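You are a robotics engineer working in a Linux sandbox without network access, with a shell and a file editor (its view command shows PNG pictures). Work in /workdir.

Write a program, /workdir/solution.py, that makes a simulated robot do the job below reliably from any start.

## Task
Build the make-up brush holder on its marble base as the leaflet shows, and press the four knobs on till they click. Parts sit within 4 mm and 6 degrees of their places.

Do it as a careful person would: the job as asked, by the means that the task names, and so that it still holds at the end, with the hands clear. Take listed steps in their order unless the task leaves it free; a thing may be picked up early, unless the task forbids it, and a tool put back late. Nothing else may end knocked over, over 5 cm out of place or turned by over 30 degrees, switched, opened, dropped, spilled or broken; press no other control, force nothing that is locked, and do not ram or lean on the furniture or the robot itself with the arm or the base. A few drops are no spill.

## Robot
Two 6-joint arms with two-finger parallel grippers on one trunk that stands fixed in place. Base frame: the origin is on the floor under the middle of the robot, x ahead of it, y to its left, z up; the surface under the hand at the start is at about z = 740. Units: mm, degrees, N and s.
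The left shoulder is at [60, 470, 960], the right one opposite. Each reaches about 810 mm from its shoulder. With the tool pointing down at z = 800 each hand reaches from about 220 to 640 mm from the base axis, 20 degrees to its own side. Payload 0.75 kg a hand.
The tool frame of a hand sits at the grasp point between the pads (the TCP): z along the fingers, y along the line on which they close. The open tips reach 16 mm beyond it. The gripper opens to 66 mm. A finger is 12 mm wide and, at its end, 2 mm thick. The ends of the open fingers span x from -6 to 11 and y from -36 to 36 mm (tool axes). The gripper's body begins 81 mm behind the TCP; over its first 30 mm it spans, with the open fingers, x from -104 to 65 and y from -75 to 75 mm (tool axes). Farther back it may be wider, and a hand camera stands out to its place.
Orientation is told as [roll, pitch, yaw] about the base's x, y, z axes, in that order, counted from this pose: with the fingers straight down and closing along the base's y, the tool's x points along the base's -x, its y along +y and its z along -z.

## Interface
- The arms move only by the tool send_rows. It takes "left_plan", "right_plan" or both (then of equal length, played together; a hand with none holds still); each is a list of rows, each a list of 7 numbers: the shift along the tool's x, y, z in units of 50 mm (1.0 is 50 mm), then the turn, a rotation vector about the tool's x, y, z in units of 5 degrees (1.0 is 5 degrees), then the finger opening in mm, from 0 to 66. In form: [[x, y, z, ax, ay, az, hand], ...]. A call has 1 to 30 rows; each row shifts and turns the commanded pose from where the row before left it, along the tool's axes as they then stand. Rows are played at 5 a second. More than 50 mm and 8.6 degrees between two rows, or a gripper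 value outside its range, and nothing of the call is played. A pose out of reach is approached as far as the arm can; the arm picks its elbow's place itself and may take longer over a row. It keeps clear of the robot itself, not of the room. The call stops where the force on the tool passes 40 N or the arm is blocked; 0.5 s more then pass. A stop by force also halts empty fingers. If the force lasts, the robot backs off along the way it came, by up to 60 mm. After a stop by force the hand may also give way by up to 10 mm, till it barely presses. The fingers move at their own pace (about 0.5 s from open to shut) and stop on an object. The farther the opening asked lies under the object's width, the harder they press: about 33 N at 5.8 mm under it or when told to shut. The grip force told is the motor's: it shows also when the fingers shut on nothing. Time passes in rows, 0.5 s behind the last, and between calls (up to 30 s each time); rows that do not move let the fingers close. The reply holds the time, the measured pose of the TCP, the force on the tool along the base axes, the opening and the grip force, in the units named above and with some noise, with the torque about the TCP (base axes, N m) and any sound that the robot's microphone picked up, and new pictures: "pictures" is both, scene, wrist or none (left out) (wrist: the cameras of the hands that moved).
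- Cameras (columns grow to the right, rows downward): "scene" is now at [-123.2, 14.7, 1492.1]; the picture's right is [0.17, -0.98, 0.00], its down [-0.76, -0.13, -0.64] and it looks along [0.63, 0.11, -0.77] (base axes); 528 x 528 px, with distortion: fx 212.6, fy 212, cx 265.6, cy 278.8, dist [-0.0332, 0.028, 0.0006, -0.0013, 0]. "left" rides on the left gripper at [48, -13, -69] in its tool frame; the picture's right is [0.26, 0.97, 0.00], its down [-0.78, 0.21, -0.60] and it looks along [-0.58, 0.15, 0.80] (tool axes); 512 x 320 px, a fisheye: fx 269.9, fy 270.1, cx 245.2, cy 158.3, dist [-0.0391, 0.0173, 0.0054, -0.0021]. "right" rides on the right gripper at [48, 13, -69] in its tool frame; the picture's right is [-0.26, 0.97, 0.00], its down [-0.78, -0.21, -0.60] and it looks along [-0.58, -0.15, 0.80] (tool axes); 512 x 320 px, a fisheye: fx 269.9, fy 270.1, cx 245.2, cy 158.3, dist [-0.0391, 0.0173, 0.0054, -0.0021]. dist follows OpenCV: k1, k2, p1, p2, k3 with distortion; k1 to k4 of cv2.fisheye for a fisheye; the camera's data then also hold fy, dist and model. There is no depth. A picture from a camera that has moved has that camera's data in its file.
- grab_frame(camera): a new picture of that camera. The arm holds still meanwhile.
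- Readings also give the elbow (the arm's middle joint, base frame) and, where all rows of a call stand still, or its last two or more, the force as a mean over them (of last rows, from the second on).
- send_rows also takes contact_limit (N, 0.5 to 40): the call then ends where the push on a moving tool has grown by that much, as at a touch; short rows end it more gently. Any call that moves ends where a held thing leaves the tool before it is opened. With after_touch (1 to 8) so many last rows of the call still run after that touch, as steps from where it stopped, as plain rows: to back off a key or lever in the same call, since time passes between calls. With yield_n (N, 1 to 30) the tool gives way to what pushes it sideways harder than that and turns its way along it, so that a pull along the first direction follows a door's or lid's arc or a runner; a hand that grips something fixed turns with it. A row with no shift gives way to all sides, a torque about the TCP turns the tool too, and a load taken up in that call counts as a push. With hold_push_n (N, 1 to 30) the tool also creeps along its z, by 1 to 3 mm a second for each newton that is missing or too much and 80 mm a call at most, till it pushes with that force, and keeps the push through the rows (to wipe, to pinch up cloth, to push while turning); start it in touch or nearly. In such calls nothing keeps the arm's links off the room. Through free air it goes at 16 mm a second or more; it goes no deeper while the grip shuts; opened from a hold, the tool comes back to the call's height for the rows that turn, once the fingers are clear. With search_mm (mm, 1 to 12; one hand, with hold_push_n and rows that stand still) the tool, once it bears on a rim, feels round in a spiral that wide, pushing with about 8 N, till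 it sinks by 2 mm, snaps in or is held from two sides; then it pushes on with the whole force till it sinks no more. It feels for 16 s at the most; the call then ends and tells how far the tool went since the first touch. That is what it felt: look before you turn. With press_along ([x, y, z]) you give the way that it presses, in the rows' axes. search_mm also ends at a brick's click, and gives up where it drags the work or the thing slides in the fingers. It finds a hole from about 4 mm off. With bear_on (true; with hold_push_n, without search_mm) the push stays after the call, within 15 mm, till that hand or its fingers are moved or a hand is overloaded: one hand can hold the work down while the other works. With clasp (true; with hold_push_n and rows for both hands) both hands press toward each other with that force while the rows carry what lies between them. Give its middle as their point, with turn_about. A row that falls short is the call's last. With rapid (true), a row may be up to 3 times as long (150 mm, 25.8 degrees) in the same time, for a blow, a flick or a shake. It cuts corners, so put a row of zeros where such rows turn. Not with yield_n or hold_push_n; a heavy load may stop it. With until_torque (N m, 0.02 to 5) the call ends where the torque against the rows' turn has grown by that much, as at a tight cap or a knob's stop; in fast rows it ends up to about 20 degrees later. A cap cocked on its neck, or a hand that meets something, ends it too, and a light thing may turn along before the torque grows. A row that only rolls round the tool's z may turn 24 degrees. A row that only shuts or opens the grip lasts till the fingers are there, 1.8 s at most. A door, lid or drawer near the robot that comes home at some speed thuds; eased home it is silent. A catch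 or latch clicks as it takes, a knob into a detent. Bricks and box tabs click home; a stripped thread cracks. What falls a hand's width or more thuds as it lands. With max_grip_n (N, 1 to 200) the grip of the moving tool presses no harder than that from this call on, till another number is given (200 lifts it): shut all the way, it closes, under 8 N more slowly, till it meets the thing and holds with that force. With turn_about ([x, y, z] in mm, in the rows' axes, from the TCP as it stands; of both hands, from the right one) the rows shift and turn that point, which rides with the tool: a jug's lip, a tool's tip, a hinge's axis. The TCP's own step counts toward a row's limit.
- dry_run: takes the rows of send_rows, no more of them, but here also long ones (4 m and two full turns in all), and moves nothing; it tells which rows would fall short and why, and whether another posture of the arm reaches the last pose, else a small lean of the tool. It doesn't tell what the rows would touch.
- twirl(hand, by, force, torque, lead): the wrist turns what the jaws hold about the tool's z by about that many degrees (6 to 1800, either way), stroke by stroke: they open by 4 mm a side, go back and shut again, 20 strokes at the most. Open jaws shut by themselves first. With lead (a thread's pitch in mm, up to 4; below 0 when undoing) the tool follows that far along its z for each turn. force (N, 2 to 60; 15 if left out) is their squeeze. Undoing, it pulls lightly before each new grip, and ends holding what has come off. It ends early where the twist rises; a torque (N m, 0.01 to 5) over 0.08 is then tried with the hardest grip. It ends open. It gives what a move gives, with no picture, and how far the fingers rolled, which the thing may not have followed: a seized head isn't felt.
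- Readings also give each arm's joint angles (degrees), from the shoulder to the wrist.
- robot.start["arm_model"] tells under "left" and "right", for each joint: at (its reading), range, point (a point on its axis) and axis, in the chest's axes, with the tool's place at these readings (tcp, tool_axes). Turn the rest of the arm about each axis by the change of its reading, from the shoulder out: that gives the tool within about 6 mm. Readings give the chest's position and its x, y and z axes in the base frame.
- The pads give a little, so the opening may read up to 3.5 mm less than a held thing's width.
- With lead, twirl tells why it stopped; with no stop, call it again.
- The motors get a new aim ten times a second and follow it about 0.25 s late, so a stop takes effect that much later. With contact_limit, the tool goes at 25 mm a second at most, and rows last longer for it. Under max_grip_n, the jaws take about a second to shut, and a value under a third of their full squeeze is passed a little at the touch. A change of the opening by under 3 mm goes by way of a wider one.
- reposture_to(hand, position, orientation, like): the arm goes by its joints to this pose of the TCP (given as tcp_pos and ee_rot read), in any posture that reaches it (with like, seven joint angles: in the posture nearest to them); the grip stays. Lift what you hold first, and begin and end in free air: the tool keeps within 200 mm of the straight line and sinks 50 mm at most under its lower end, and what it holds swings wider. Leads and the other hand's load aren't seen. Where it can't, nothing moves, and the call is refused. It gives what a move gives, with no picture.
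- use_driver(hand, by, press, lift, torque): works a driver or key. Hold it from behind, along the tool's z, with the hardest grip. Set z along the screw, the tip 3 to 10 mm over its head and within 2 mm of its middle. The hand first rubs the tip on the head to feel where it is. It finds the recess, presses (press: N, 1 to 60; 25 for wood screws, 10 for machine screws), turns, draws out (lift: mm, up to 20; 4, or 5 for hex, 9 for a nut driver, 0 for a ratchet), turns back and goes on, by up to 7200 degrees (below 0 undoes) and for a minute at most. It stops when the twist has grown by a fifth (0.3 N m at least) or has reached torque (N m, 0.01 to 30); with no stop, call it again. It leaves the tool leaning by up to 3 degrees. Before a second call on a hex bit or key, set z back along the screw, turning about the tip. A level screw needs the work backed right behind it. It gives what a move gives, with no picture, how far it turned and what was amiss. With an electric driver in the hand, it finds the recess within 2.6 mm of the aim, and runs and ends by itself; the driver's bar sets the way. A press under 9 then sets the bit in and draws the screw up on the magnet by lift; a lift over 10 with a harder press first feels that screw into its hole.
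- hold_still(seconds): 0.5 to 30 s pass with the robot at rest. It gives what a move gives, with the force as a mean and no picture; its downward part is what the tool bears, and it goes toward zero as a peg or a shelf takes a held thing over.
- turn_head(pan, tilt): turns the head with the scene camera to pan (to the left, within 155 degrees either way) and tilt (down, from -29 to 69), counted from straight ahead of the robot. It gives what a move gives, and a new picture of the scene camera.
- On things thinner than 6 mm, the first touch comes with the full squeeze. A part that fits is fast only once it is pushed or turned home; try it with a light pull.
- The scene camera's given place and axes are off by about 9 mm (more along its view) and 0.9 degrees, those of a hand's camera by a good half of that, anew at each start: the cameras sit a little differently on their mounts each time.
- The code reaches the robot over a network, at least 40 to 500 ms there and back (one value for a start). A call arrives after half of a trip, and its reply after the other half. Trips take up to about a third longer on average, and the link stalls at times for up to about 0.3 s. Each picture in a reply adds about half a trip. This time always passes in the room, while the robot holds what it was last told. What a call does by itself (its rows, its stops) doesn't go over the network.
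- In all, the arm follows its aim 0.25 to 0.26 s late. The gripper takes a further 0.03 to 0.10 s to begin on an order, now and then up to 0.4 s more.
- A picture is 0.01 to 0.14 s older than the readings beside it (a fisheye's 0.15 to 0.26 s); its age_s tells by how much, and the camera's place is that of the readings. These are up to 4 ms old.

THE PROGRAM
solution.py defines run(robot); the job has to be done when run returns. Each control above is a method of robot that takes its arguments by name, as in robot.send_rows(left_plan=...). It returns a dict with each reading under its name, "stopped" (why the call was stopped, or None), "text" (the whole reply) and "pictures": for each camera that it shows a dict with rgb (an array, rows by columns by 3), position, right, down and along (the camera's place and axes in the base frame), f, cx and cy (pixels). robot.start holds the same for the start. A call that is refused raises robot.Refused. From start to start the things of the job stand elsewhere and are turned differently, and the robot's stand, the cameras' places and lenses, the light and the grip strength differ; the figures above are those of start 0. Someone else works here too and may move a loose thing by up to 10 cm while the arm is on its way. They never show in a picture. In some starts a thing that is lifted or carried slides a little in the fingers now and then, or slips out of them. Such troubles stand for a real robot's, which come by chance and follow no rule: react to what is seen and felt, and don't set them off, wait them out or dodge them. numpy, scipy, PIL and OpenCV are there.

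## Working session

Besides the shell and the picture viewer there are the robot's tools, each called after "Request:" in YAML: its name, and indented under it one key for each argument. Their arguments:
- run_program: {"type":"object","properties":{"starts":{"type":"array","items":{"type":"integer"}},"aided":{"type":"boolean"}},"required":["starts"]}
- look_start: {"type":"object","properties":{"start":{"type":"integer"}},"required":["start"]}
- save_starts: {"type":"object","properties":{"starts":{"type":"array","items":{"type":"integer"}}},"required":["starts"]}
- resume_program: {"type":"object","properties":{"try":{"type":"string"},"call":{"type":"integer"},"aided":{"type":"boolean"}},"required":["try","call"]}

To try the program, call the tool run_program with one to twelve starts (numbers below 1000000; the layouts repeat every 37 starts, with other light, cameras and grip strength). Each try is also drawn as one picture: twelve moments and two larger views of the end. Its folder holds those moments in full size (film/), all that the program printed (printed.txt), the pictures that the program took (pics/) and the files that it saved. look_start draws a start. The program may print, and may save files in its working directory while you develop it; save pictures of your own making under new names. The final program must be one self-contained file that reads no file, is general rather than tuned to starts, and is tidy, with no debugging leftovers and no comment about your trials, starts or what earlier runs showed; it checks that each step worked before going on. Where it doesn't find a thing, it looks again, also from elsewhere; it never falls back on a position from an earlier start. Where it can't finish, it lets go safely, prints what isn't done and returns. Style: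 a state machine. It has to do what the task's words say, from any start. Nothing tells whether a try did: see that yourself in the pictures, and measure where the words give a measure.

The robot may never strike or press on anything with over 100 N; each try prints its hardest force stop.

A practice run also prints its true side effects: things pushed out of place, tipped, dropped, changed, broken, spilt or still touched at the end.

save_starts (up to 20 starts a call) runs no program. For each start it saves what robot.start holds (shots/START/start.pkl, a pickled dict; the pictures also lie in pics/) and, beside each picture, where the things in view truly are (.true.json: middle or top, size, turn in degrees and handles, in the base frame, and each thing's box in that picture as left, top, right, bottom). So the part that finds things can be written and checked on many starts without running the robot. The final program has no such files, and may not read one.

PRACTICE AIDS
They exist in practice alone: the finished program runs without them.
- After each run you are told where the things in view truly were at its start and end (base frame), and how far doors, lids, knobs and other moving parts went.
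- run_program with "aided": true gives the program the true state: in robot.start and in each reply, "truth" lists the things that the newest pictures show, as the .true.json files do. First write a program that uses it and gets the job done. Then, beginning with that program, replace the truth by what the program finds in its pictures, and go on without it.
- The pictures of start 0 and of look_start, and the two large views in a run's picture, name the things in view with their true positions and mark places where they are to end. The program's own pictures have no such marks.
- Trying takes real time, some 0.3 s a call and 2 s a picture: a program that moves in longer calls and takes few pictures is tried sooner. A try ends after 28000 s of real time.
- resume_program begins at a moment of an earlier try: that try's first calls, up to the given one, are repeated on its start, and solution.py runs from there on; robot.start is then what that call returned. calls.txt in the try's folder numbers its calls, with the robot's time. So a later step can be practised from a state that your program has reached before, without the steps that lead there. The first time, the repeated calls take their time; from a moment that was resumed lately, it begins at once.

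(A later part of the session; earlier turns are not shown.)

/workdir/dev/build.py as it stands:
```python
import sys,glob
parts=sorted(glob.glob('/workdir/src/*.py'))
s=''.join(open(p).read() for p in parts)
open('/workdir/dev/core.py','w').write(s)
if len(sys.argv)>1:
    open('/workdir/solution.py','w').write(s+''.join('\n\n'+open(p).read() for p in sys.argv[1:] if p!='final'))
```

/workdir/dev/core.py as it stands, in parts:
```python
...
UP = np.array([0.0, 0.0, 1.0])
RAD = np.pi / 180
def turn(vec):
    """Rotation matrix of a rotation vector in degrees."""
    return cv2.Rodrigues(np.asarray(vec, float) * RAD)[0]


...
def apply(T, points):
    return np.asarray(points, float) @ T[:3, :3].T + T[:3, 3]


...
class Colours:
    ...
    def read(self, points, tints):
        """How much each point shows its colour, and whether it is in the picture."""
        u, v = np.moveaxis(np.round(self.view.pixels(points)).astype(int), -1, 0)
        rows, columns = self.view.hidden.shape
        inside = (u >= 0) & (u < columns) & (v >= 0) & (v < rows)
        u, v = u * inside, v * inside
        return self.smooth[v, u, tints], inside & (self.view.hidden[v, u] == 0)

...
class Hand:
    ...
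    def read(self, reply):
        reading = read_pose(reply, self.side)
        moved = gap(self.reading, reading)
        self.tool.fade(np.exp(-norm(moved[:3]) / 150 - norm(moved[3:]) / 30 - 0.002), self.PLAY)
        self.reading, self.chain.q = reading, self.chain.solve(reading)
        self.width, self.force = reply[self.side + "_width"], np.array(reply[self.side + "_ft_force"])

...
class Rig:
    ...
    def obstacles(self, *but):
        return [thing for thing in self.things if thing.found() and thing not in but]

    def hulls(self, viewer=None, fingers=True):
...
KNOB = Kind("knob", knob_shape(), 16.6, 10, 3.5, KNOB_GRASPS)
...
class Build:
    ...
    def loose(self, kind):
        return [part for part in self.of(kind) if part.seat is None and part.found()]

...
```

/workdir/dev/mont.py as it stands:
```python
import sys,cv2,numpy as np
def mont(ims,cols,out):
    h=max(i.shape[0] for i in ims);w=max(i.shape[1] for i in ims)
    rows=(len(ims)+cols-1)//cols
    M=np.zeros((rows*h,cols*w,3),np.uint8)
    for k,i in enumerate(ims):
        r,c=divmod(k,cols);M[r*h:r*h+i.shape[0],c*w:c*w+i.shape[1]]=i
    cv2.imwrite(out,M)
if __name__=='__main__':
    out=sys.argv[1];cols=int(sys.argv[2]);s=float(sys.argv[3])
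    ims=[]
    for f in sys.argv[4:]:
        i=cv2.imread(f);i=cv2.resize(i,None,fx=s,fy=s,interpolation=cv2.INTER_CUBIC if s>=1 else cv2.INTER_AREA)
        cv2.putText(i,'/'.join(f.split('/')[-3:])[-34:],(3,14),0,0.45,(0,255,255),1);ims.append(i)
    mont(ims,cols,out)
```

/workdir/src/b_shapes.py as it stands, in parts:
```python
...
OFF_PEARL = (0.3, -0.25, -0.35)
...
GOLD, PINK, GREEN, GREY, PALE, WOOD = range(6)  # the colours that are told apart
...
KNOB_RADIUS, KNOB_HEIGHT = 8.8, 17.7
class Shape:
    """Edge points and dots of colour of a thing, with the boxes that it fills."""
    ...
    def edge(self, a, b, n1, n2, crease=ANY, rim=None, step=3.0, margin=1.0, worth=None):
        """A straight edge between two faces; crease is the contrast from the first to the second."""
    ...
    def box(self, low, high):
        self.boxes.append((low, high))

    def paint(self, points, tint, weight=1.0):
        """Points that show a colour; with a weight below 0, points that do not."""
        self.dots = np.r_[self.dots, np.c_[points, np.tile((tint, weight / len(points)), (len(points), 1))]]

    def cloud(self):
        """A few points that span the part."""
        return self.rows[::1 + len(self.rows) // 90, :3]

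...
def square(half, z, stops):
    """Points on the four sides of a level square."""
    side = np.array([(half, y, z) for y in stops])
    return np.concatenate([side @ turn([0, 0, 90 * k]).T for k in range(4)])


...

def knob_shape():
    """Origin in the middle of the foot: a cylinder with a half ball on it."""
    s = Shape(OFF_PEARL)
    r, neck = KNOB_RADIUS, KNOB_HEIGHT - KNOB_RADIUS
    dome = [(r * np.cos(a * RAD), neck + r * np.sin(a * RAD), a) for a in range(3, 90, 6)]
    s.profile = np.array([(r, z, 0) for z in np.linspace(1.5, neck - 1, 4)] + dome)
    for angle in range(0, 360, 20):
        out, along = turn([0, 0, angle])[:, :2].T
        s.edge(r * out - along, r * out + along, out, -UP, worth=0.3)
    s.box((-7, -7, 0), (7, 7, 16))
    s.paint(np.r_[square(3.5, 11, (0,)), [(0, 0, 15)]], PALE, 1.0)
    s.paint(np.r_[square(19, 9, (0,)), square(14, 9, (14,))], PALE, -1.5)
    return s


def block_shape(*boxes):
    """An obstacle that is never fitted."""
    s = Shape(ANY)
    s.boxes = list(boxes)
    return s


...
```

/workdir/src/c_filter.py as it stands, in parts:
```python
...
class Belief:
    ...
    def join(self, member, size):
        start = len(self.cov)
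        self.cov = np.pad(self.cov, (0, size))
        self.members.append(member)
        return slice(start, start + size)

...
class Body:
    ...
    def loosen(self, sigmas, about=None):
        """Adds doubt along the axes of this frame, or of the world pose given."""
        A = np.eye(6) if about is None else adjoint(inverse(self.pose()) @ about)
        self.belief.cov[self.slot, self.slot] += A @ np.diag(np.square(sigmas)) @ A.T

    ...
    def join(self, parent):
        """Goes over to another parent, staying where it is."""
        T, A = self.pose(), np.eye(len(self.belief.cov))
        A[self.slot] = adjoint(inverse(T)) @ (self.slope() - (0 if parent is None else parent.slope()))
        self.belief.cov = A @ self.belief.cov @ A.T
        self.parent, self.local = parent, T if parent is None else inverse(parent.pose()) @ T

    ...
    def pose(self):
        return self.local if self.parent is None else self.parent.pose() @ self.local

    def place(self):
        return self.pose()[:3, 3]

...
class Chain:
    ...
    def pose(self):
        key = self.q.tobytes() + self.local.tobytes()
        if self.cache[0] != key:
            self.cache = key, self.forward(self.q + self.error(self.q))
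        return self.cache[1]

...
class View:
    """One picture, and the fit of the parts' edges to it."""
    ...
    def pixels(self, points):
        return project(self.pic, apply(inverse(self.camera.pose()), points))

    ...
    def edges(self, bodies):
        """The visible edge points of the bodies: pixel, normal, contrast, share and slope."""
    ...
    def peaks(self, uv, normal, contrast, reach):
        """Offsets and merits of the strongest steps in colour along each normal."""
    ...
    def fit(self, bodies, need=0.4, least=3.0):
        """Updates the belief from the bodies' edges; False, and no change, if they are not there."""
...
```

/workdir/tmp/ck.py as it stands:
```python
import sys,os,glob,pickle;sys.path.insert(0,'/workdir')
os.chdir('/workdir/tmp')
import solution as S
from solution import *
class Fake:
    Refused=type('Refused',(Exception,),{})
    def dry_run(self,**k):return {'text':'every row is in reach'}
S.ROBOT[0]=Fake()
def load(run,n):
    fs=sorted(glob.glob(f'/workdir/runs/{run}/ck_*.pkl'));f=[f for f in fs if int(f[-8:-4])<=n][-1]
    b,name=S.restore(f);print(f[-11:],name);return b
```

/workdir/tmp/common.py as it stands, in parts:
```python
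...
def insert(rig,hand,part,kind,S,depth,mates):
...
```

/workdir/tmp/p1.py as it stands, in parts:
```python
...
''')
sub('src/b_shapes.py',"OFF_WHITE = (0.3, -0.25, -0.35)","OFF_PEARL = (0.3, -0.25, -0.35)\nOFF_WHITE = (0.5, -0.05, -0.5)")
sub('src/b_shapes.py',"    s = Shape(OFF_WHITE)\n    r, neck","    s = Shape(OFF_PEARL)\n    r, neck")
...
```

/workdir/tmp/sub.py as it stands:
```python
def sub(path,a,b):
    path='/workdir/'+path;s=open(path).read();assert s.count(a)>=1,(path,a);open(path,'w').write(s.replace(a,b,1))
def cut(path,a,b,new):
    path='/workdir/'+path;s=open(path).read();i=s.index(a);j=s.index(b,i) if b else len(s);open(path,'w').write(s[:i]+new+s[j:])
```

```bash
cd /workdir; python dev/mont.py tmp/m.png 2 0.8 runs/018_start5/v123.jpg runs/018_start5/v125.jpg runs/018_start5/v145.jpg runs/018_start5/v149.jpg runs/018_start5/v157.jpg runs/018_start5/v158.jpg; ls runs/018_start5/pics | head -5; ls runs/018_start5/pics | wc -l
```

```text
000_left.json
000_left.png
000_right.json
000_right.png
000_scene.json
400
```

View /workdir/tmp/m.png

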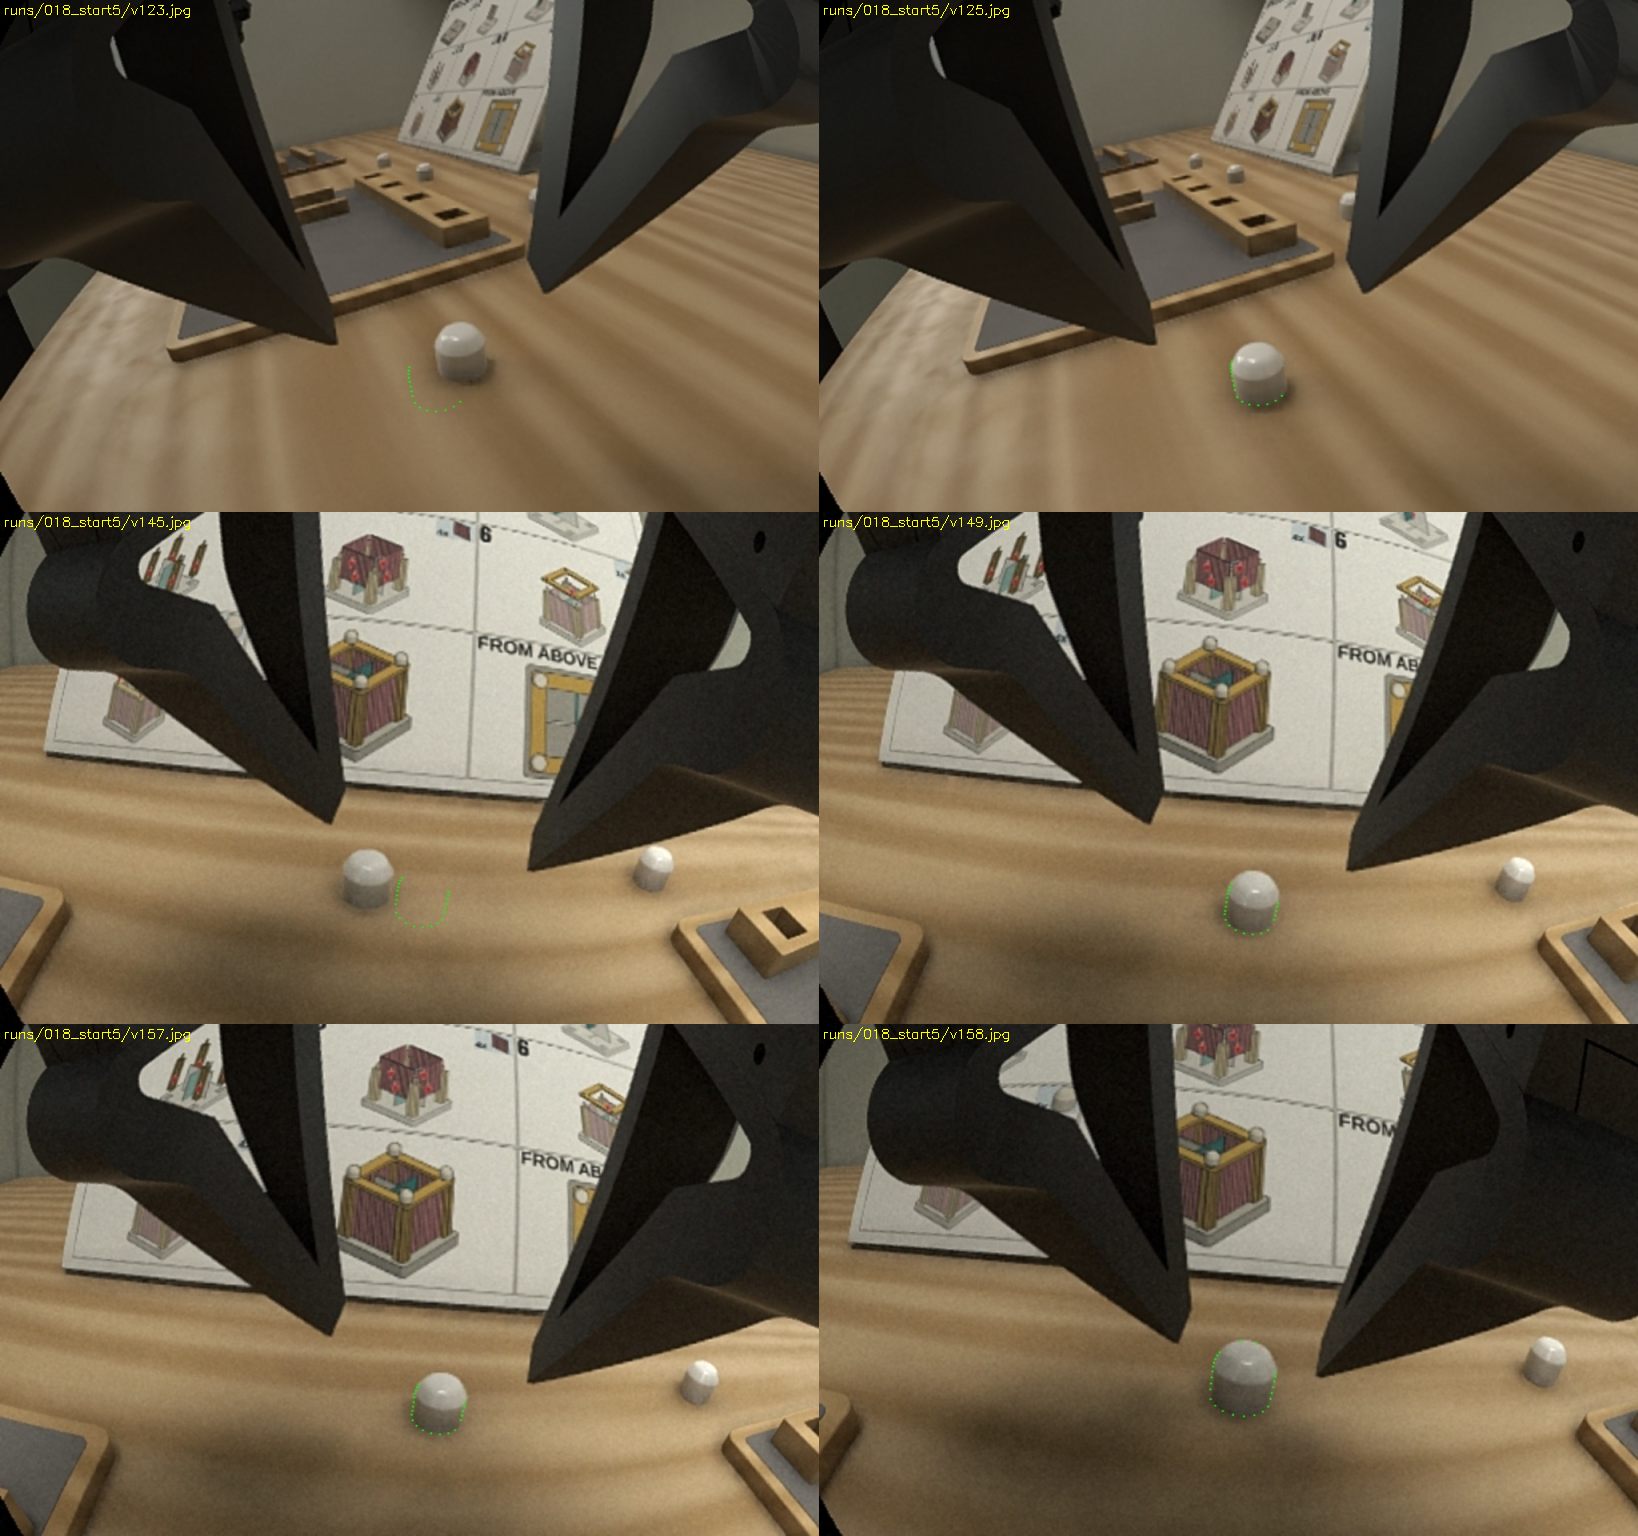

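```bash
cd /workdir; ls dev tmp | head -80; ls runs/018_start5/pics | sed -n '300,306p'; cat runs/018_start5/pics/$(ls runs/018_start5/pics | sed -n '301p'); grep -n "^ *48[0-9]" runs/018_start5/calls.txt | cut -c1-200
```

```text
dev:
build.py
core.py
ef.py
fing.py
kin.py
lib0.py
lib1.py
mont.py
plot.py
tw.py
v0.py
view.py

tmp:
a.png
b.png
basefits.pkl
c.png
cal.pkl
ck.py
common.py
dbg.py
e1.py
e2.py
e3.py
e4.py
e5.py
e6.py
e7.py
e8.py
e9.py
fing.pkl
j.py
log.txt
m.png
p1.py
s.py
sub.py
t1.py
t10.py
t11.py
t12.py
t13.py
t14.py
t15.py
t16.py
t17.py
t2.py
t20.py
t3.py
t4.py
t5.py
t6.py
t7.py
t8.py
t9.py
v1.py
529_right.png
533_left.json
533_left.png
536_left.json
536_left.png
539_left.json
539_left.png
{"position": [475.5, 135.5, 844.6], "right": [0.0603, 0.9798, -0.1909], "down": [0.4163, 0.1491, 0.8969], "along": [0.9072, -0.1336, -0.3988], "f": 269.9, "cx": 245.2, "cy": 158.3, "fy": 270.1, "dist": [-0.0391, 0.0173, 0.0054, -0.0021], "model": "fisheye", "age_s": 0.201}480:480 721.2 s send_rows
481:481 722.1 s send_rows
482:482 722.4 s dry_run
483:483 725.0 s send_rows
484:484 725.9 s send_rows
485:485 726.5 s dry_run
486:486 729.1 s send_rows
487:487 730.0 s send_rows
488:488 730.3 s dry_run
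489:489 732.9 s send_rows
```

```bash
cd /workdir; cat >> tmp/ck.py <<'E'
import json
def replay(b,run,n):
    """sets the hands' readings to those of call n and returns views of that call's pictures"""
    L={e['n']:e for e in pickle.load(open(f'/workdir/runs/{run}/log.pkl','rb'))}
    for h in b.rig.hands:h.read(L[n]['reply'])
    vs=[]
    for h in b.rig.hands:
        p=f'/workdir/runs/{run}/pics/{n:03d}_{h.side}'
        if os.path.exists(p+'.png'):
            pic=json.load(open(p+'.json'));pic['rgb']=cv2.imread(p+'.png')[...,::-1].copy()
            v=View(pic,h.camera,b.rig.obstacles(),b.rig.hulls(h));v.nv=900+len(vs);v.who=h.side[0];v.fitted=[];vs.append(v)
    return vs
def zoom(v,body,name,half=40,s=10):
    c=v.pixels(apply(body.pose(),body.shape.cloud().mean(0)));x0,y0=(c-half).astype(int)
    im=np.pad(v.pic['rgb'][...,::-1],((half*2,)*2,(half*2,)*2,(0,0)))[y0+2*half:y0+4*half,x0+2*half:x0+4*half]
    im=cv2.resize(im.copy(),None,fx=s,fy=s,interpolation=cv2.INTER_CUBIC)
    uv,n,cn,share,sl=v.edges([body]);off,mer=v.peaks(uv,n,cn,4)
    for p,nn,o,m in zip(uv,n,off,mer):
        P=lambda q:tuple(int(a) for a in (q-(x0,y0)+.5)*s)
        cv2.circle(im,P(p),2,(0,255,0),-1)
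        for oo,mm in zip(o,m):
            if mm>0.15:cv2.circle(im,P(p+nn*oo),2,(0,0,255) if mm>.5 else (255,0,0),-1)
    cv2.imwrite(name,im[::-1,::-1])
E
cat > tmp/t21.py <<'E'
from ck import *
run='018_start5'
b=load(run,484);k=[k for k in b.loose(KNOB) if k.place()[1]>50][0]
v,=replay(b,run,487)
k.loosen([2,2,.3,0,0,0])
print(v.fit([k],need=0.1),v.support,v.exposed,k.place())
zoom(v,k,'a.png',25,16)
E
python tmp/t21.py
```

```text
ck_0484.pkl fetchTraceback (most recent call last):
  File "/workdir/tmp/t21.py", line 4, in <module>
    v,=replay(b,run,487)
    ^^
ValueError: not enough values to unpack (expected 1, got 0)
```

View /workdir/tmp/a.png

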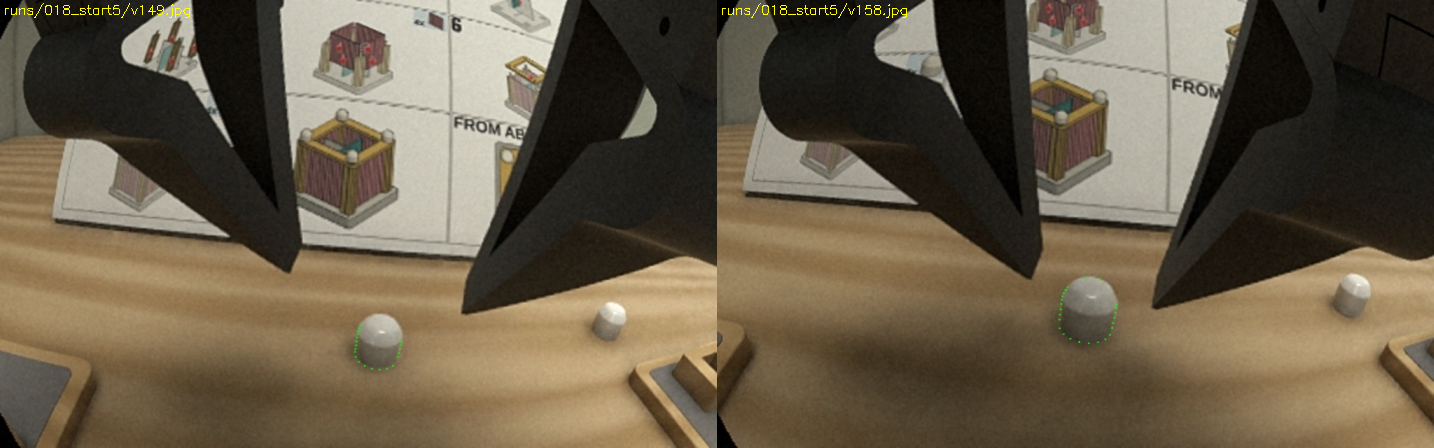

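```bash
cd /workdir; ls runs/018_start5/pics/*.png | xargs -n1 basename | tr '\n' ' ' | cut -c1-3000
```

```text
000_left.png 000_right.png 000_scene.png 005_left.png 007_left.png 010_left.png 014_right.png 015_right.png 019_right.png 022_left.png 025_left.png 039_left.png 042_left.png 045_left.png 056_left.png 056_right.png 067_left.png 067_right.png 077_left.png 077_right.png 084_left.png 084_right.png 088_left.png 091_left.png 101_left.png 101_right.png 104_left.png 104_right.png 113_left.png 113_right.png 128_left.png 128_right.png 134_left.png 134_right.png 138_right.png 140_right.png 150_left.png 150_right.png 162_left.png 162_right.png 167_left.png 167_right.png 171_right.png 173_right.png 184_left.png 184_right.png 192_left.png 192_right.png 197_left.png 197_right.png 200_right.png 203_right.png 213_left.png 213_right.png 222_left.png 222_right.png 228_left.png 228_right.png 231_right.png 233_right.png 242_left.png 242_right.png 253_left.png 253_right.png 263_left.png 263_right.png 272_left.png 272_right.png 277_left.png 277_right.png 281_left.png 283_left.png 292_left.png 292_right.png 297_left.png 297_right.png 309_left.png 309_right.png 314_left.png 314_right.png 319_left.png 319_right.png 323_left.png 325_left.png 335_left.png 335_right.png 339_left.png 339_right.png 345_left.png 345_right.png 350_left.png 350_right.png 355_left.png 355_right.png 359_left.png 361_left.png 369_left.png 369_right.png 377_left.png 377_right.png 382_left.png 382_right.png 387_left.png 387_right.png 392_left.png 392_right.png 396_left.png 398_left.png 406_left.png 406_right.png 413_left.png 413_right.png 422_left.png 422_right.png 427_left.png 427_right.png 432_left.png 432_right.png 437_right.png 439_right.png 447_left.png 447_right.png 451_left.png 451_right.png 457_left.png 457_right.png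 463_left.png 463_right.png 467_right.png 470_right.png 473_right.png 475_right.png 484_left.png 484_right.png 488_left.png 488_right.png 494_left.png 494_right.png 499_left.png 499_right.png 502_right.png 505_right.png 516_left.png 516_right.png 519_left.png 519_right.png 524_left.png 524_right.png 529_left.png 529_right.png 533_left.png 536_left.png 539_left.png 542_left.png 545_left.png 548_left.png 551_left.png 554_left.png 557_left.png 560_left.png 564_left.png 567_left.png 570_left.png 572_left.png 581_left.png 581_right.png 583_left.png 583_right.png 587_left.png 587_right.png 592_left.png 592_right.png 597_left.png 601_left.png 604_left.png 607_right.png 610_right.png 613_right.png 616_right.png 620_right.png 623_left.png 626_left.png 629_left.png 632_right.png 635_right.png 638_left.png 641_left.png 646_left.png 649_left.png 652_right.png 655_right.png 658_right.png 661_right.png 664_right.png 667_left.png 670_left.png 673_left.png 676_right.png 680_right.png 683_left.png 
```

```bash
cd /workdir; python - <<'E'
import sys;sys.path.insert(0,'tmp')
from sub import *
sub('tmp/ck.py',"""    vs=[]
""","""    vs=[];num=sorted({int(os.path.basename(f).split('_')[0]) for f in glob.glob(f'/workdir/runs/{run}/pics/*.png')})[1:]
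    n=num[[k for k in L if L[k]['args'].get('pictures')=='wrist'].index(n)]
""")
E
python tmp/t21.py
```

```text
ck_0484.pkl fetch
True 0.3078982625877033 6.404999999999999 [593.5 123.7 740.1]
```

View /workdir/tmp/a.png

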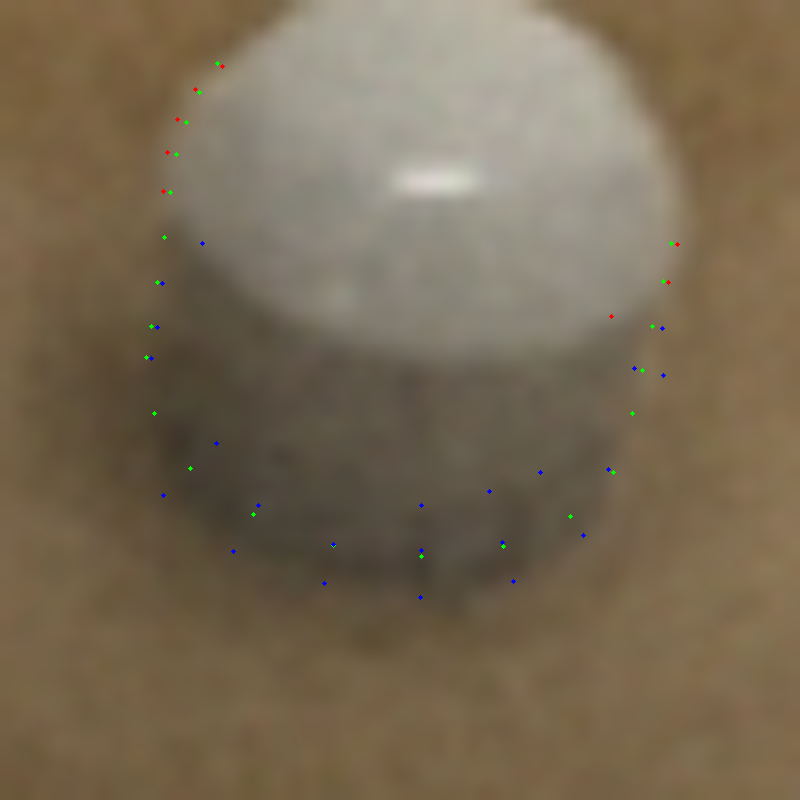

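```bash
cd /workdir; python - <<'E'
import sys;sys.path.insert(0,'tmp')
from sub import *
cut('src/b_shapes.py','def knob_shape','def block_shape','''def knob_shape():
    """Origin in the middle of the foot: a cylinder with a cap on it."""
    s = Shape(OFF_PEARL)
    r, neck = KNOB_RADIUS, KNOB_HEIGHT - KNOB_RADIUS
    dome = [(r * np.cos(a * RAD), neck + r * np.sin(a * RAD), a) for a in range(3, 90, 4)]
    s.profile = np.array([(r, z, 0) for z in np.linspace(2.5, neck - 1, 3)] + dome)
    for angle in range(0, 360, 20):
        out, along = turn([0, 0, angle])[:, :2].T
        s.edge(r * out - along, r * out + along, out, -UP, worth=0.15)
    s.box((-6, -6, 0), (6, 6, 10))
    s.box((-3, -3, 0), (3, 3, 16))
    s.paint(np.r_[square(3.5, 11, (0,)), [(0, 0, 15)]], PALE, 1.0)
    s.paint(np.r_[square(19, 9, (0,)), square(14, 9, (14,))], PALE, -1.5)
    return s


''')
E
python dev/build.py tmp/dbg.py
cat > tmp/t21.py <<'E'
from ck import *
run='018_start5';out=[]
for ck,n,sel in((484,487,lambda p:p[1]>50),(514,519,lambda p:p[1]>50),(421,426,lambda p:p[1]<-250),(449,455,lambda p:-250<p[1]<-100)):
    b=load(run,ck);k=[k for k in b.loose(KNOB) if sel(k.place())][0];k.shape=KNOB.shape
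    L=[e['n'] for e in pickle.load(open(f'/workdir/runs/{run}/log.pkl','rb')) if e['args'].get('pictures')=='wrist' and e['n']>ck]
    n=L[0] if ck==484 else L[1]
    v,=replay(b,run,n)
    k.loosen([2,2,.3,0,0,0])
    print(v.fit([k],need=0.1),v.support,v.exposed,k.place())
    name='z%d.png'%len(out);out.append('tmp/'+name)
    half,s=36,10;zoom(v,k,name,half,s)
    im=cv2.imread(name)[::-1,::-1].copy();x0=(v.pixels(apply(k.pose(),k.shape.cloud().mean(0)))-half).astype(int)
    for z,c in((9,(255,255,0)),(11,(255,0,255))):
        for p in v.pixels(apply(k.pose(),[(8.8*np.cos(a),8.8*np.sin(a),z) for a in np.arange(0,6.28,.2)])):cv2.circle(im,tuple(int(a) for a in (p-x0+.5)*s),1,c,-1)
    cv2.imwrite(name,im[::-1,::-1])
os.chdir('..');os.system('python dev/mont.py tmp/m.png 2 1 '+' '.join(out))
E
python tmp/t21.py
```

```text
ck_0484.pkl fetch
True 0.5527289836362183 7.4399999999999995 [592.  124.1 740.2]
ck_0514.pkl fetch
True 0.5280977251955146 7.319999999999999 [592.9 124.2 740.1]
ck_0421.pkl fetch
True 0.6046734069993434 7.319999999999999 [ 481.5 -307.6  740.1]
ck_0449.pkl fetch
True 0.6556941010248837 7.499999999999999 [ 611.8 -180.3  740.2]
```

View /workdir/tmp/m.png

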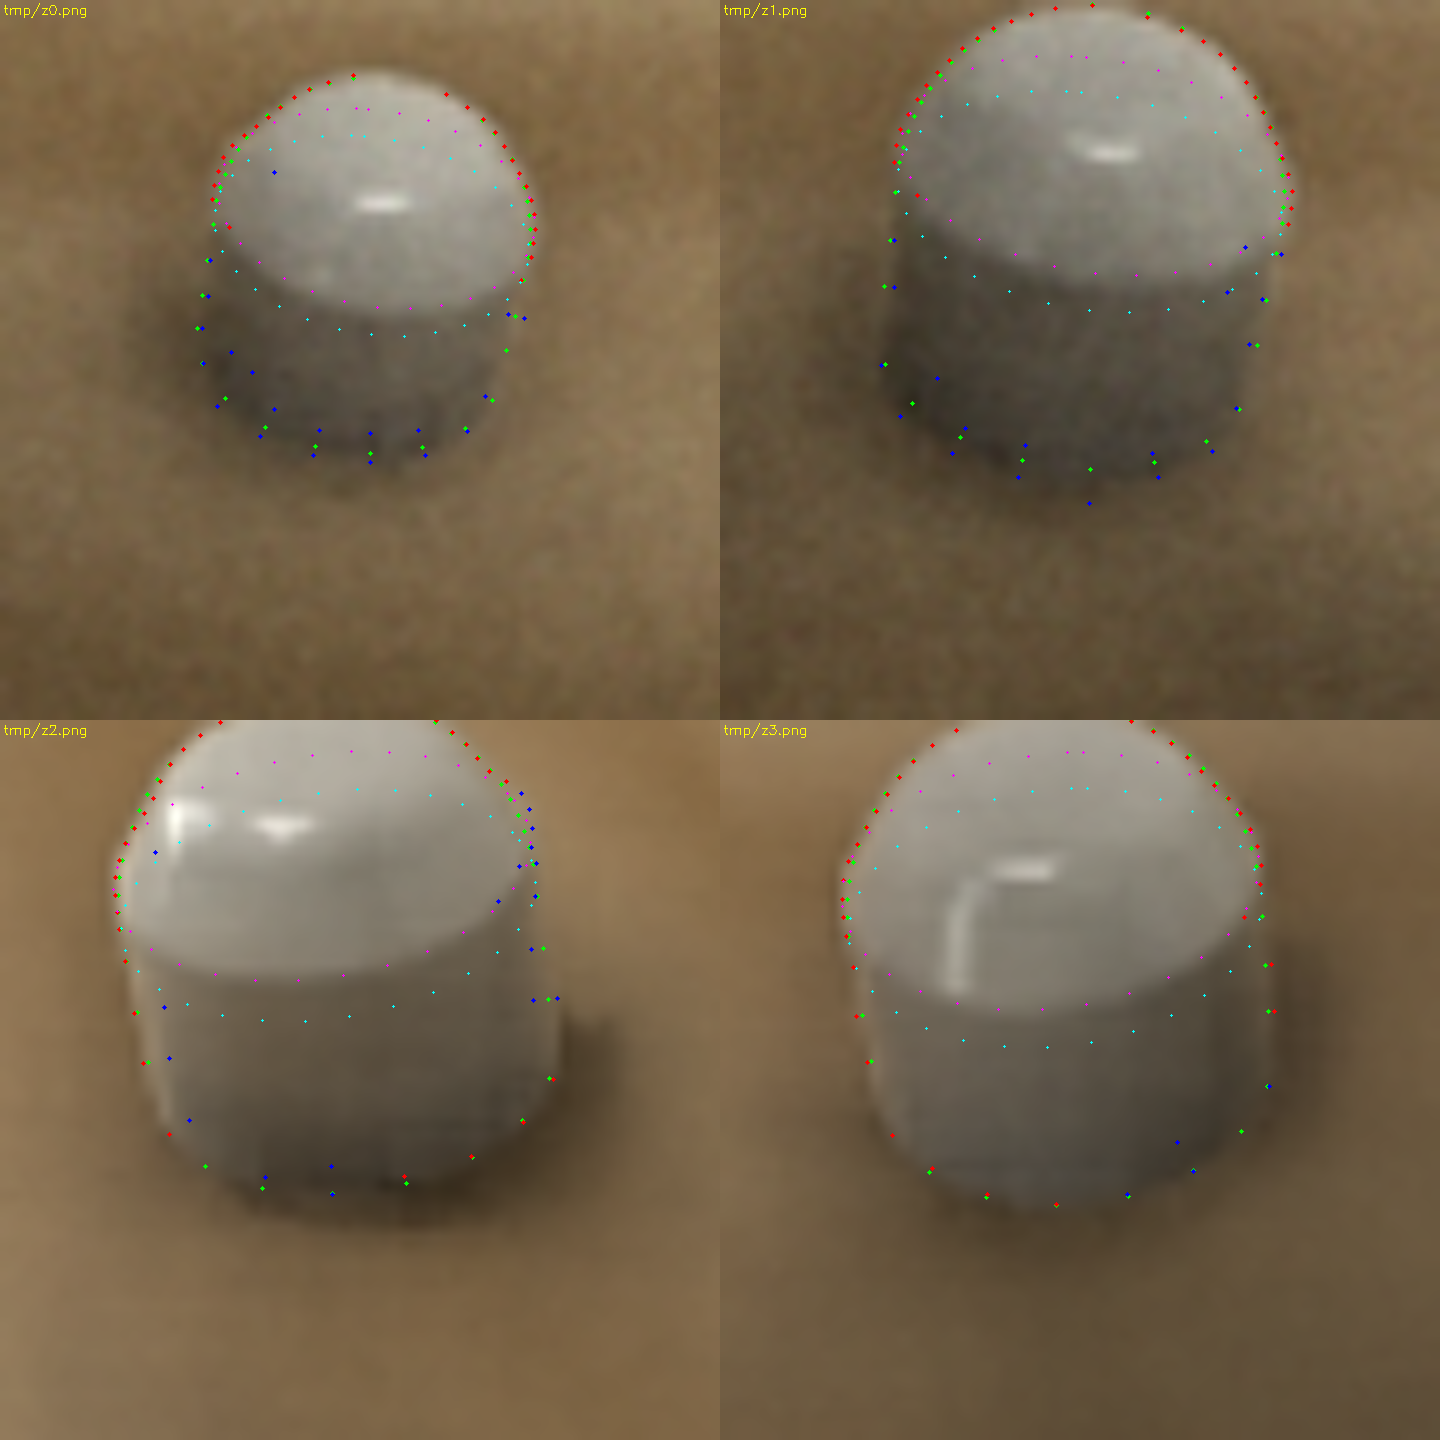

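```bash
cd /workdir; ls runs | tr '\n' ' '; python - <<'E'
import glob,pickle,numpy as np,os
for d in sorted(glob.glob('runs/*_start*')):
    if not os.path.exists(d+'/log.pkl'):continue
    try:L=pickle.load(open(d+'/log.pkl','rb'))
    except Exception as e:print(d,'unreadable');continue
    n=0;ev=[]
    prev={'left':None,'right':None}
    for e in L:
        r=e['reply'] if isinstance(e,dict) and 'reply' in e else None
        if r is None:continue
        if r.get('heard') and 'snap' not in str(r['heard']):ev.append((e.get('n'),r['heard']))
        if r.get('stopped'):ev.append((e.get('n'),str(r['stopped'])[:70]))
    print(d[5:],len(L),ev[:4])
E
```

```text
002_start1 003_start0 004_start4 005_start4 006_start19 006_start4 006_start8 007_start4 008_start4 009_start4 010_start19 011_start19 012_start19 013_start19 014_start0 014_start130 014_start167 014_start18 014_start19 014_start204 014_start241 014_start278 014_start315 014_start352 014_start56 014_start93 015_start130 015_start167 015_start19 015_start204 015_start241 015_start278 015_start315 015_start352 015_start389 015_start426 015_start56 015_start93 016_start0 016_start19 016_start4 017_start0 017_start19 017_start4 018_start1 018_start19 018_start2 018_start3 018_start4 018_start5 003_start0 24 []
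004_start4 2 []
005_start4 2 []
006_start19 2 []
006_start4 2 []
006_start8 2 []
007_start4 2 []
009_start4 40 [(None, 'stopped in row 3 (left hand): the force on the tool passed its limit a')]
010_start19 90 [(None, 'stopped in row 1 (right hand): the force on the tool passed its limit ')]
011_start19 185 []
012_start19 71 []
013_start19 99 []
014_start0 25 []
014_start130 22 []
014_start167 26 [(None, 'stopped in row 2 (right hand): the force on the tool passed its limit ')]
014_start18 23 []
014_start19 21 []
014_start204 83 []
014_start241 85 []
014_start278 18 []
014_start315 89 []
014_start352 77 []
014_start56 18 []
014_start93 19 []
015_start130 170 []
015_start167 261 [(None, 'pop'), (None, 'stopped in row 4 (right hand): the force on the tool passed its limit ')]
015_start19 290 []
015_start204 174 []
015_start241 241 [(None, 'stopped in row 6 (right hand): the force on the tool passed its limit ')]
015_start278 171 []
015_start315 141 []
015_start352 149 []
015_start389 166 []
015_start426 165 []
015_start56 147 []
015_start93 170 []
016_start0 140 []
016_start19 71 []
016_start4 118 []
018_start1 131 []
018_start19 179 []
018_start2 236 []
018_start3 160 []
018_start4 133 []
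018_start5 538 []
```

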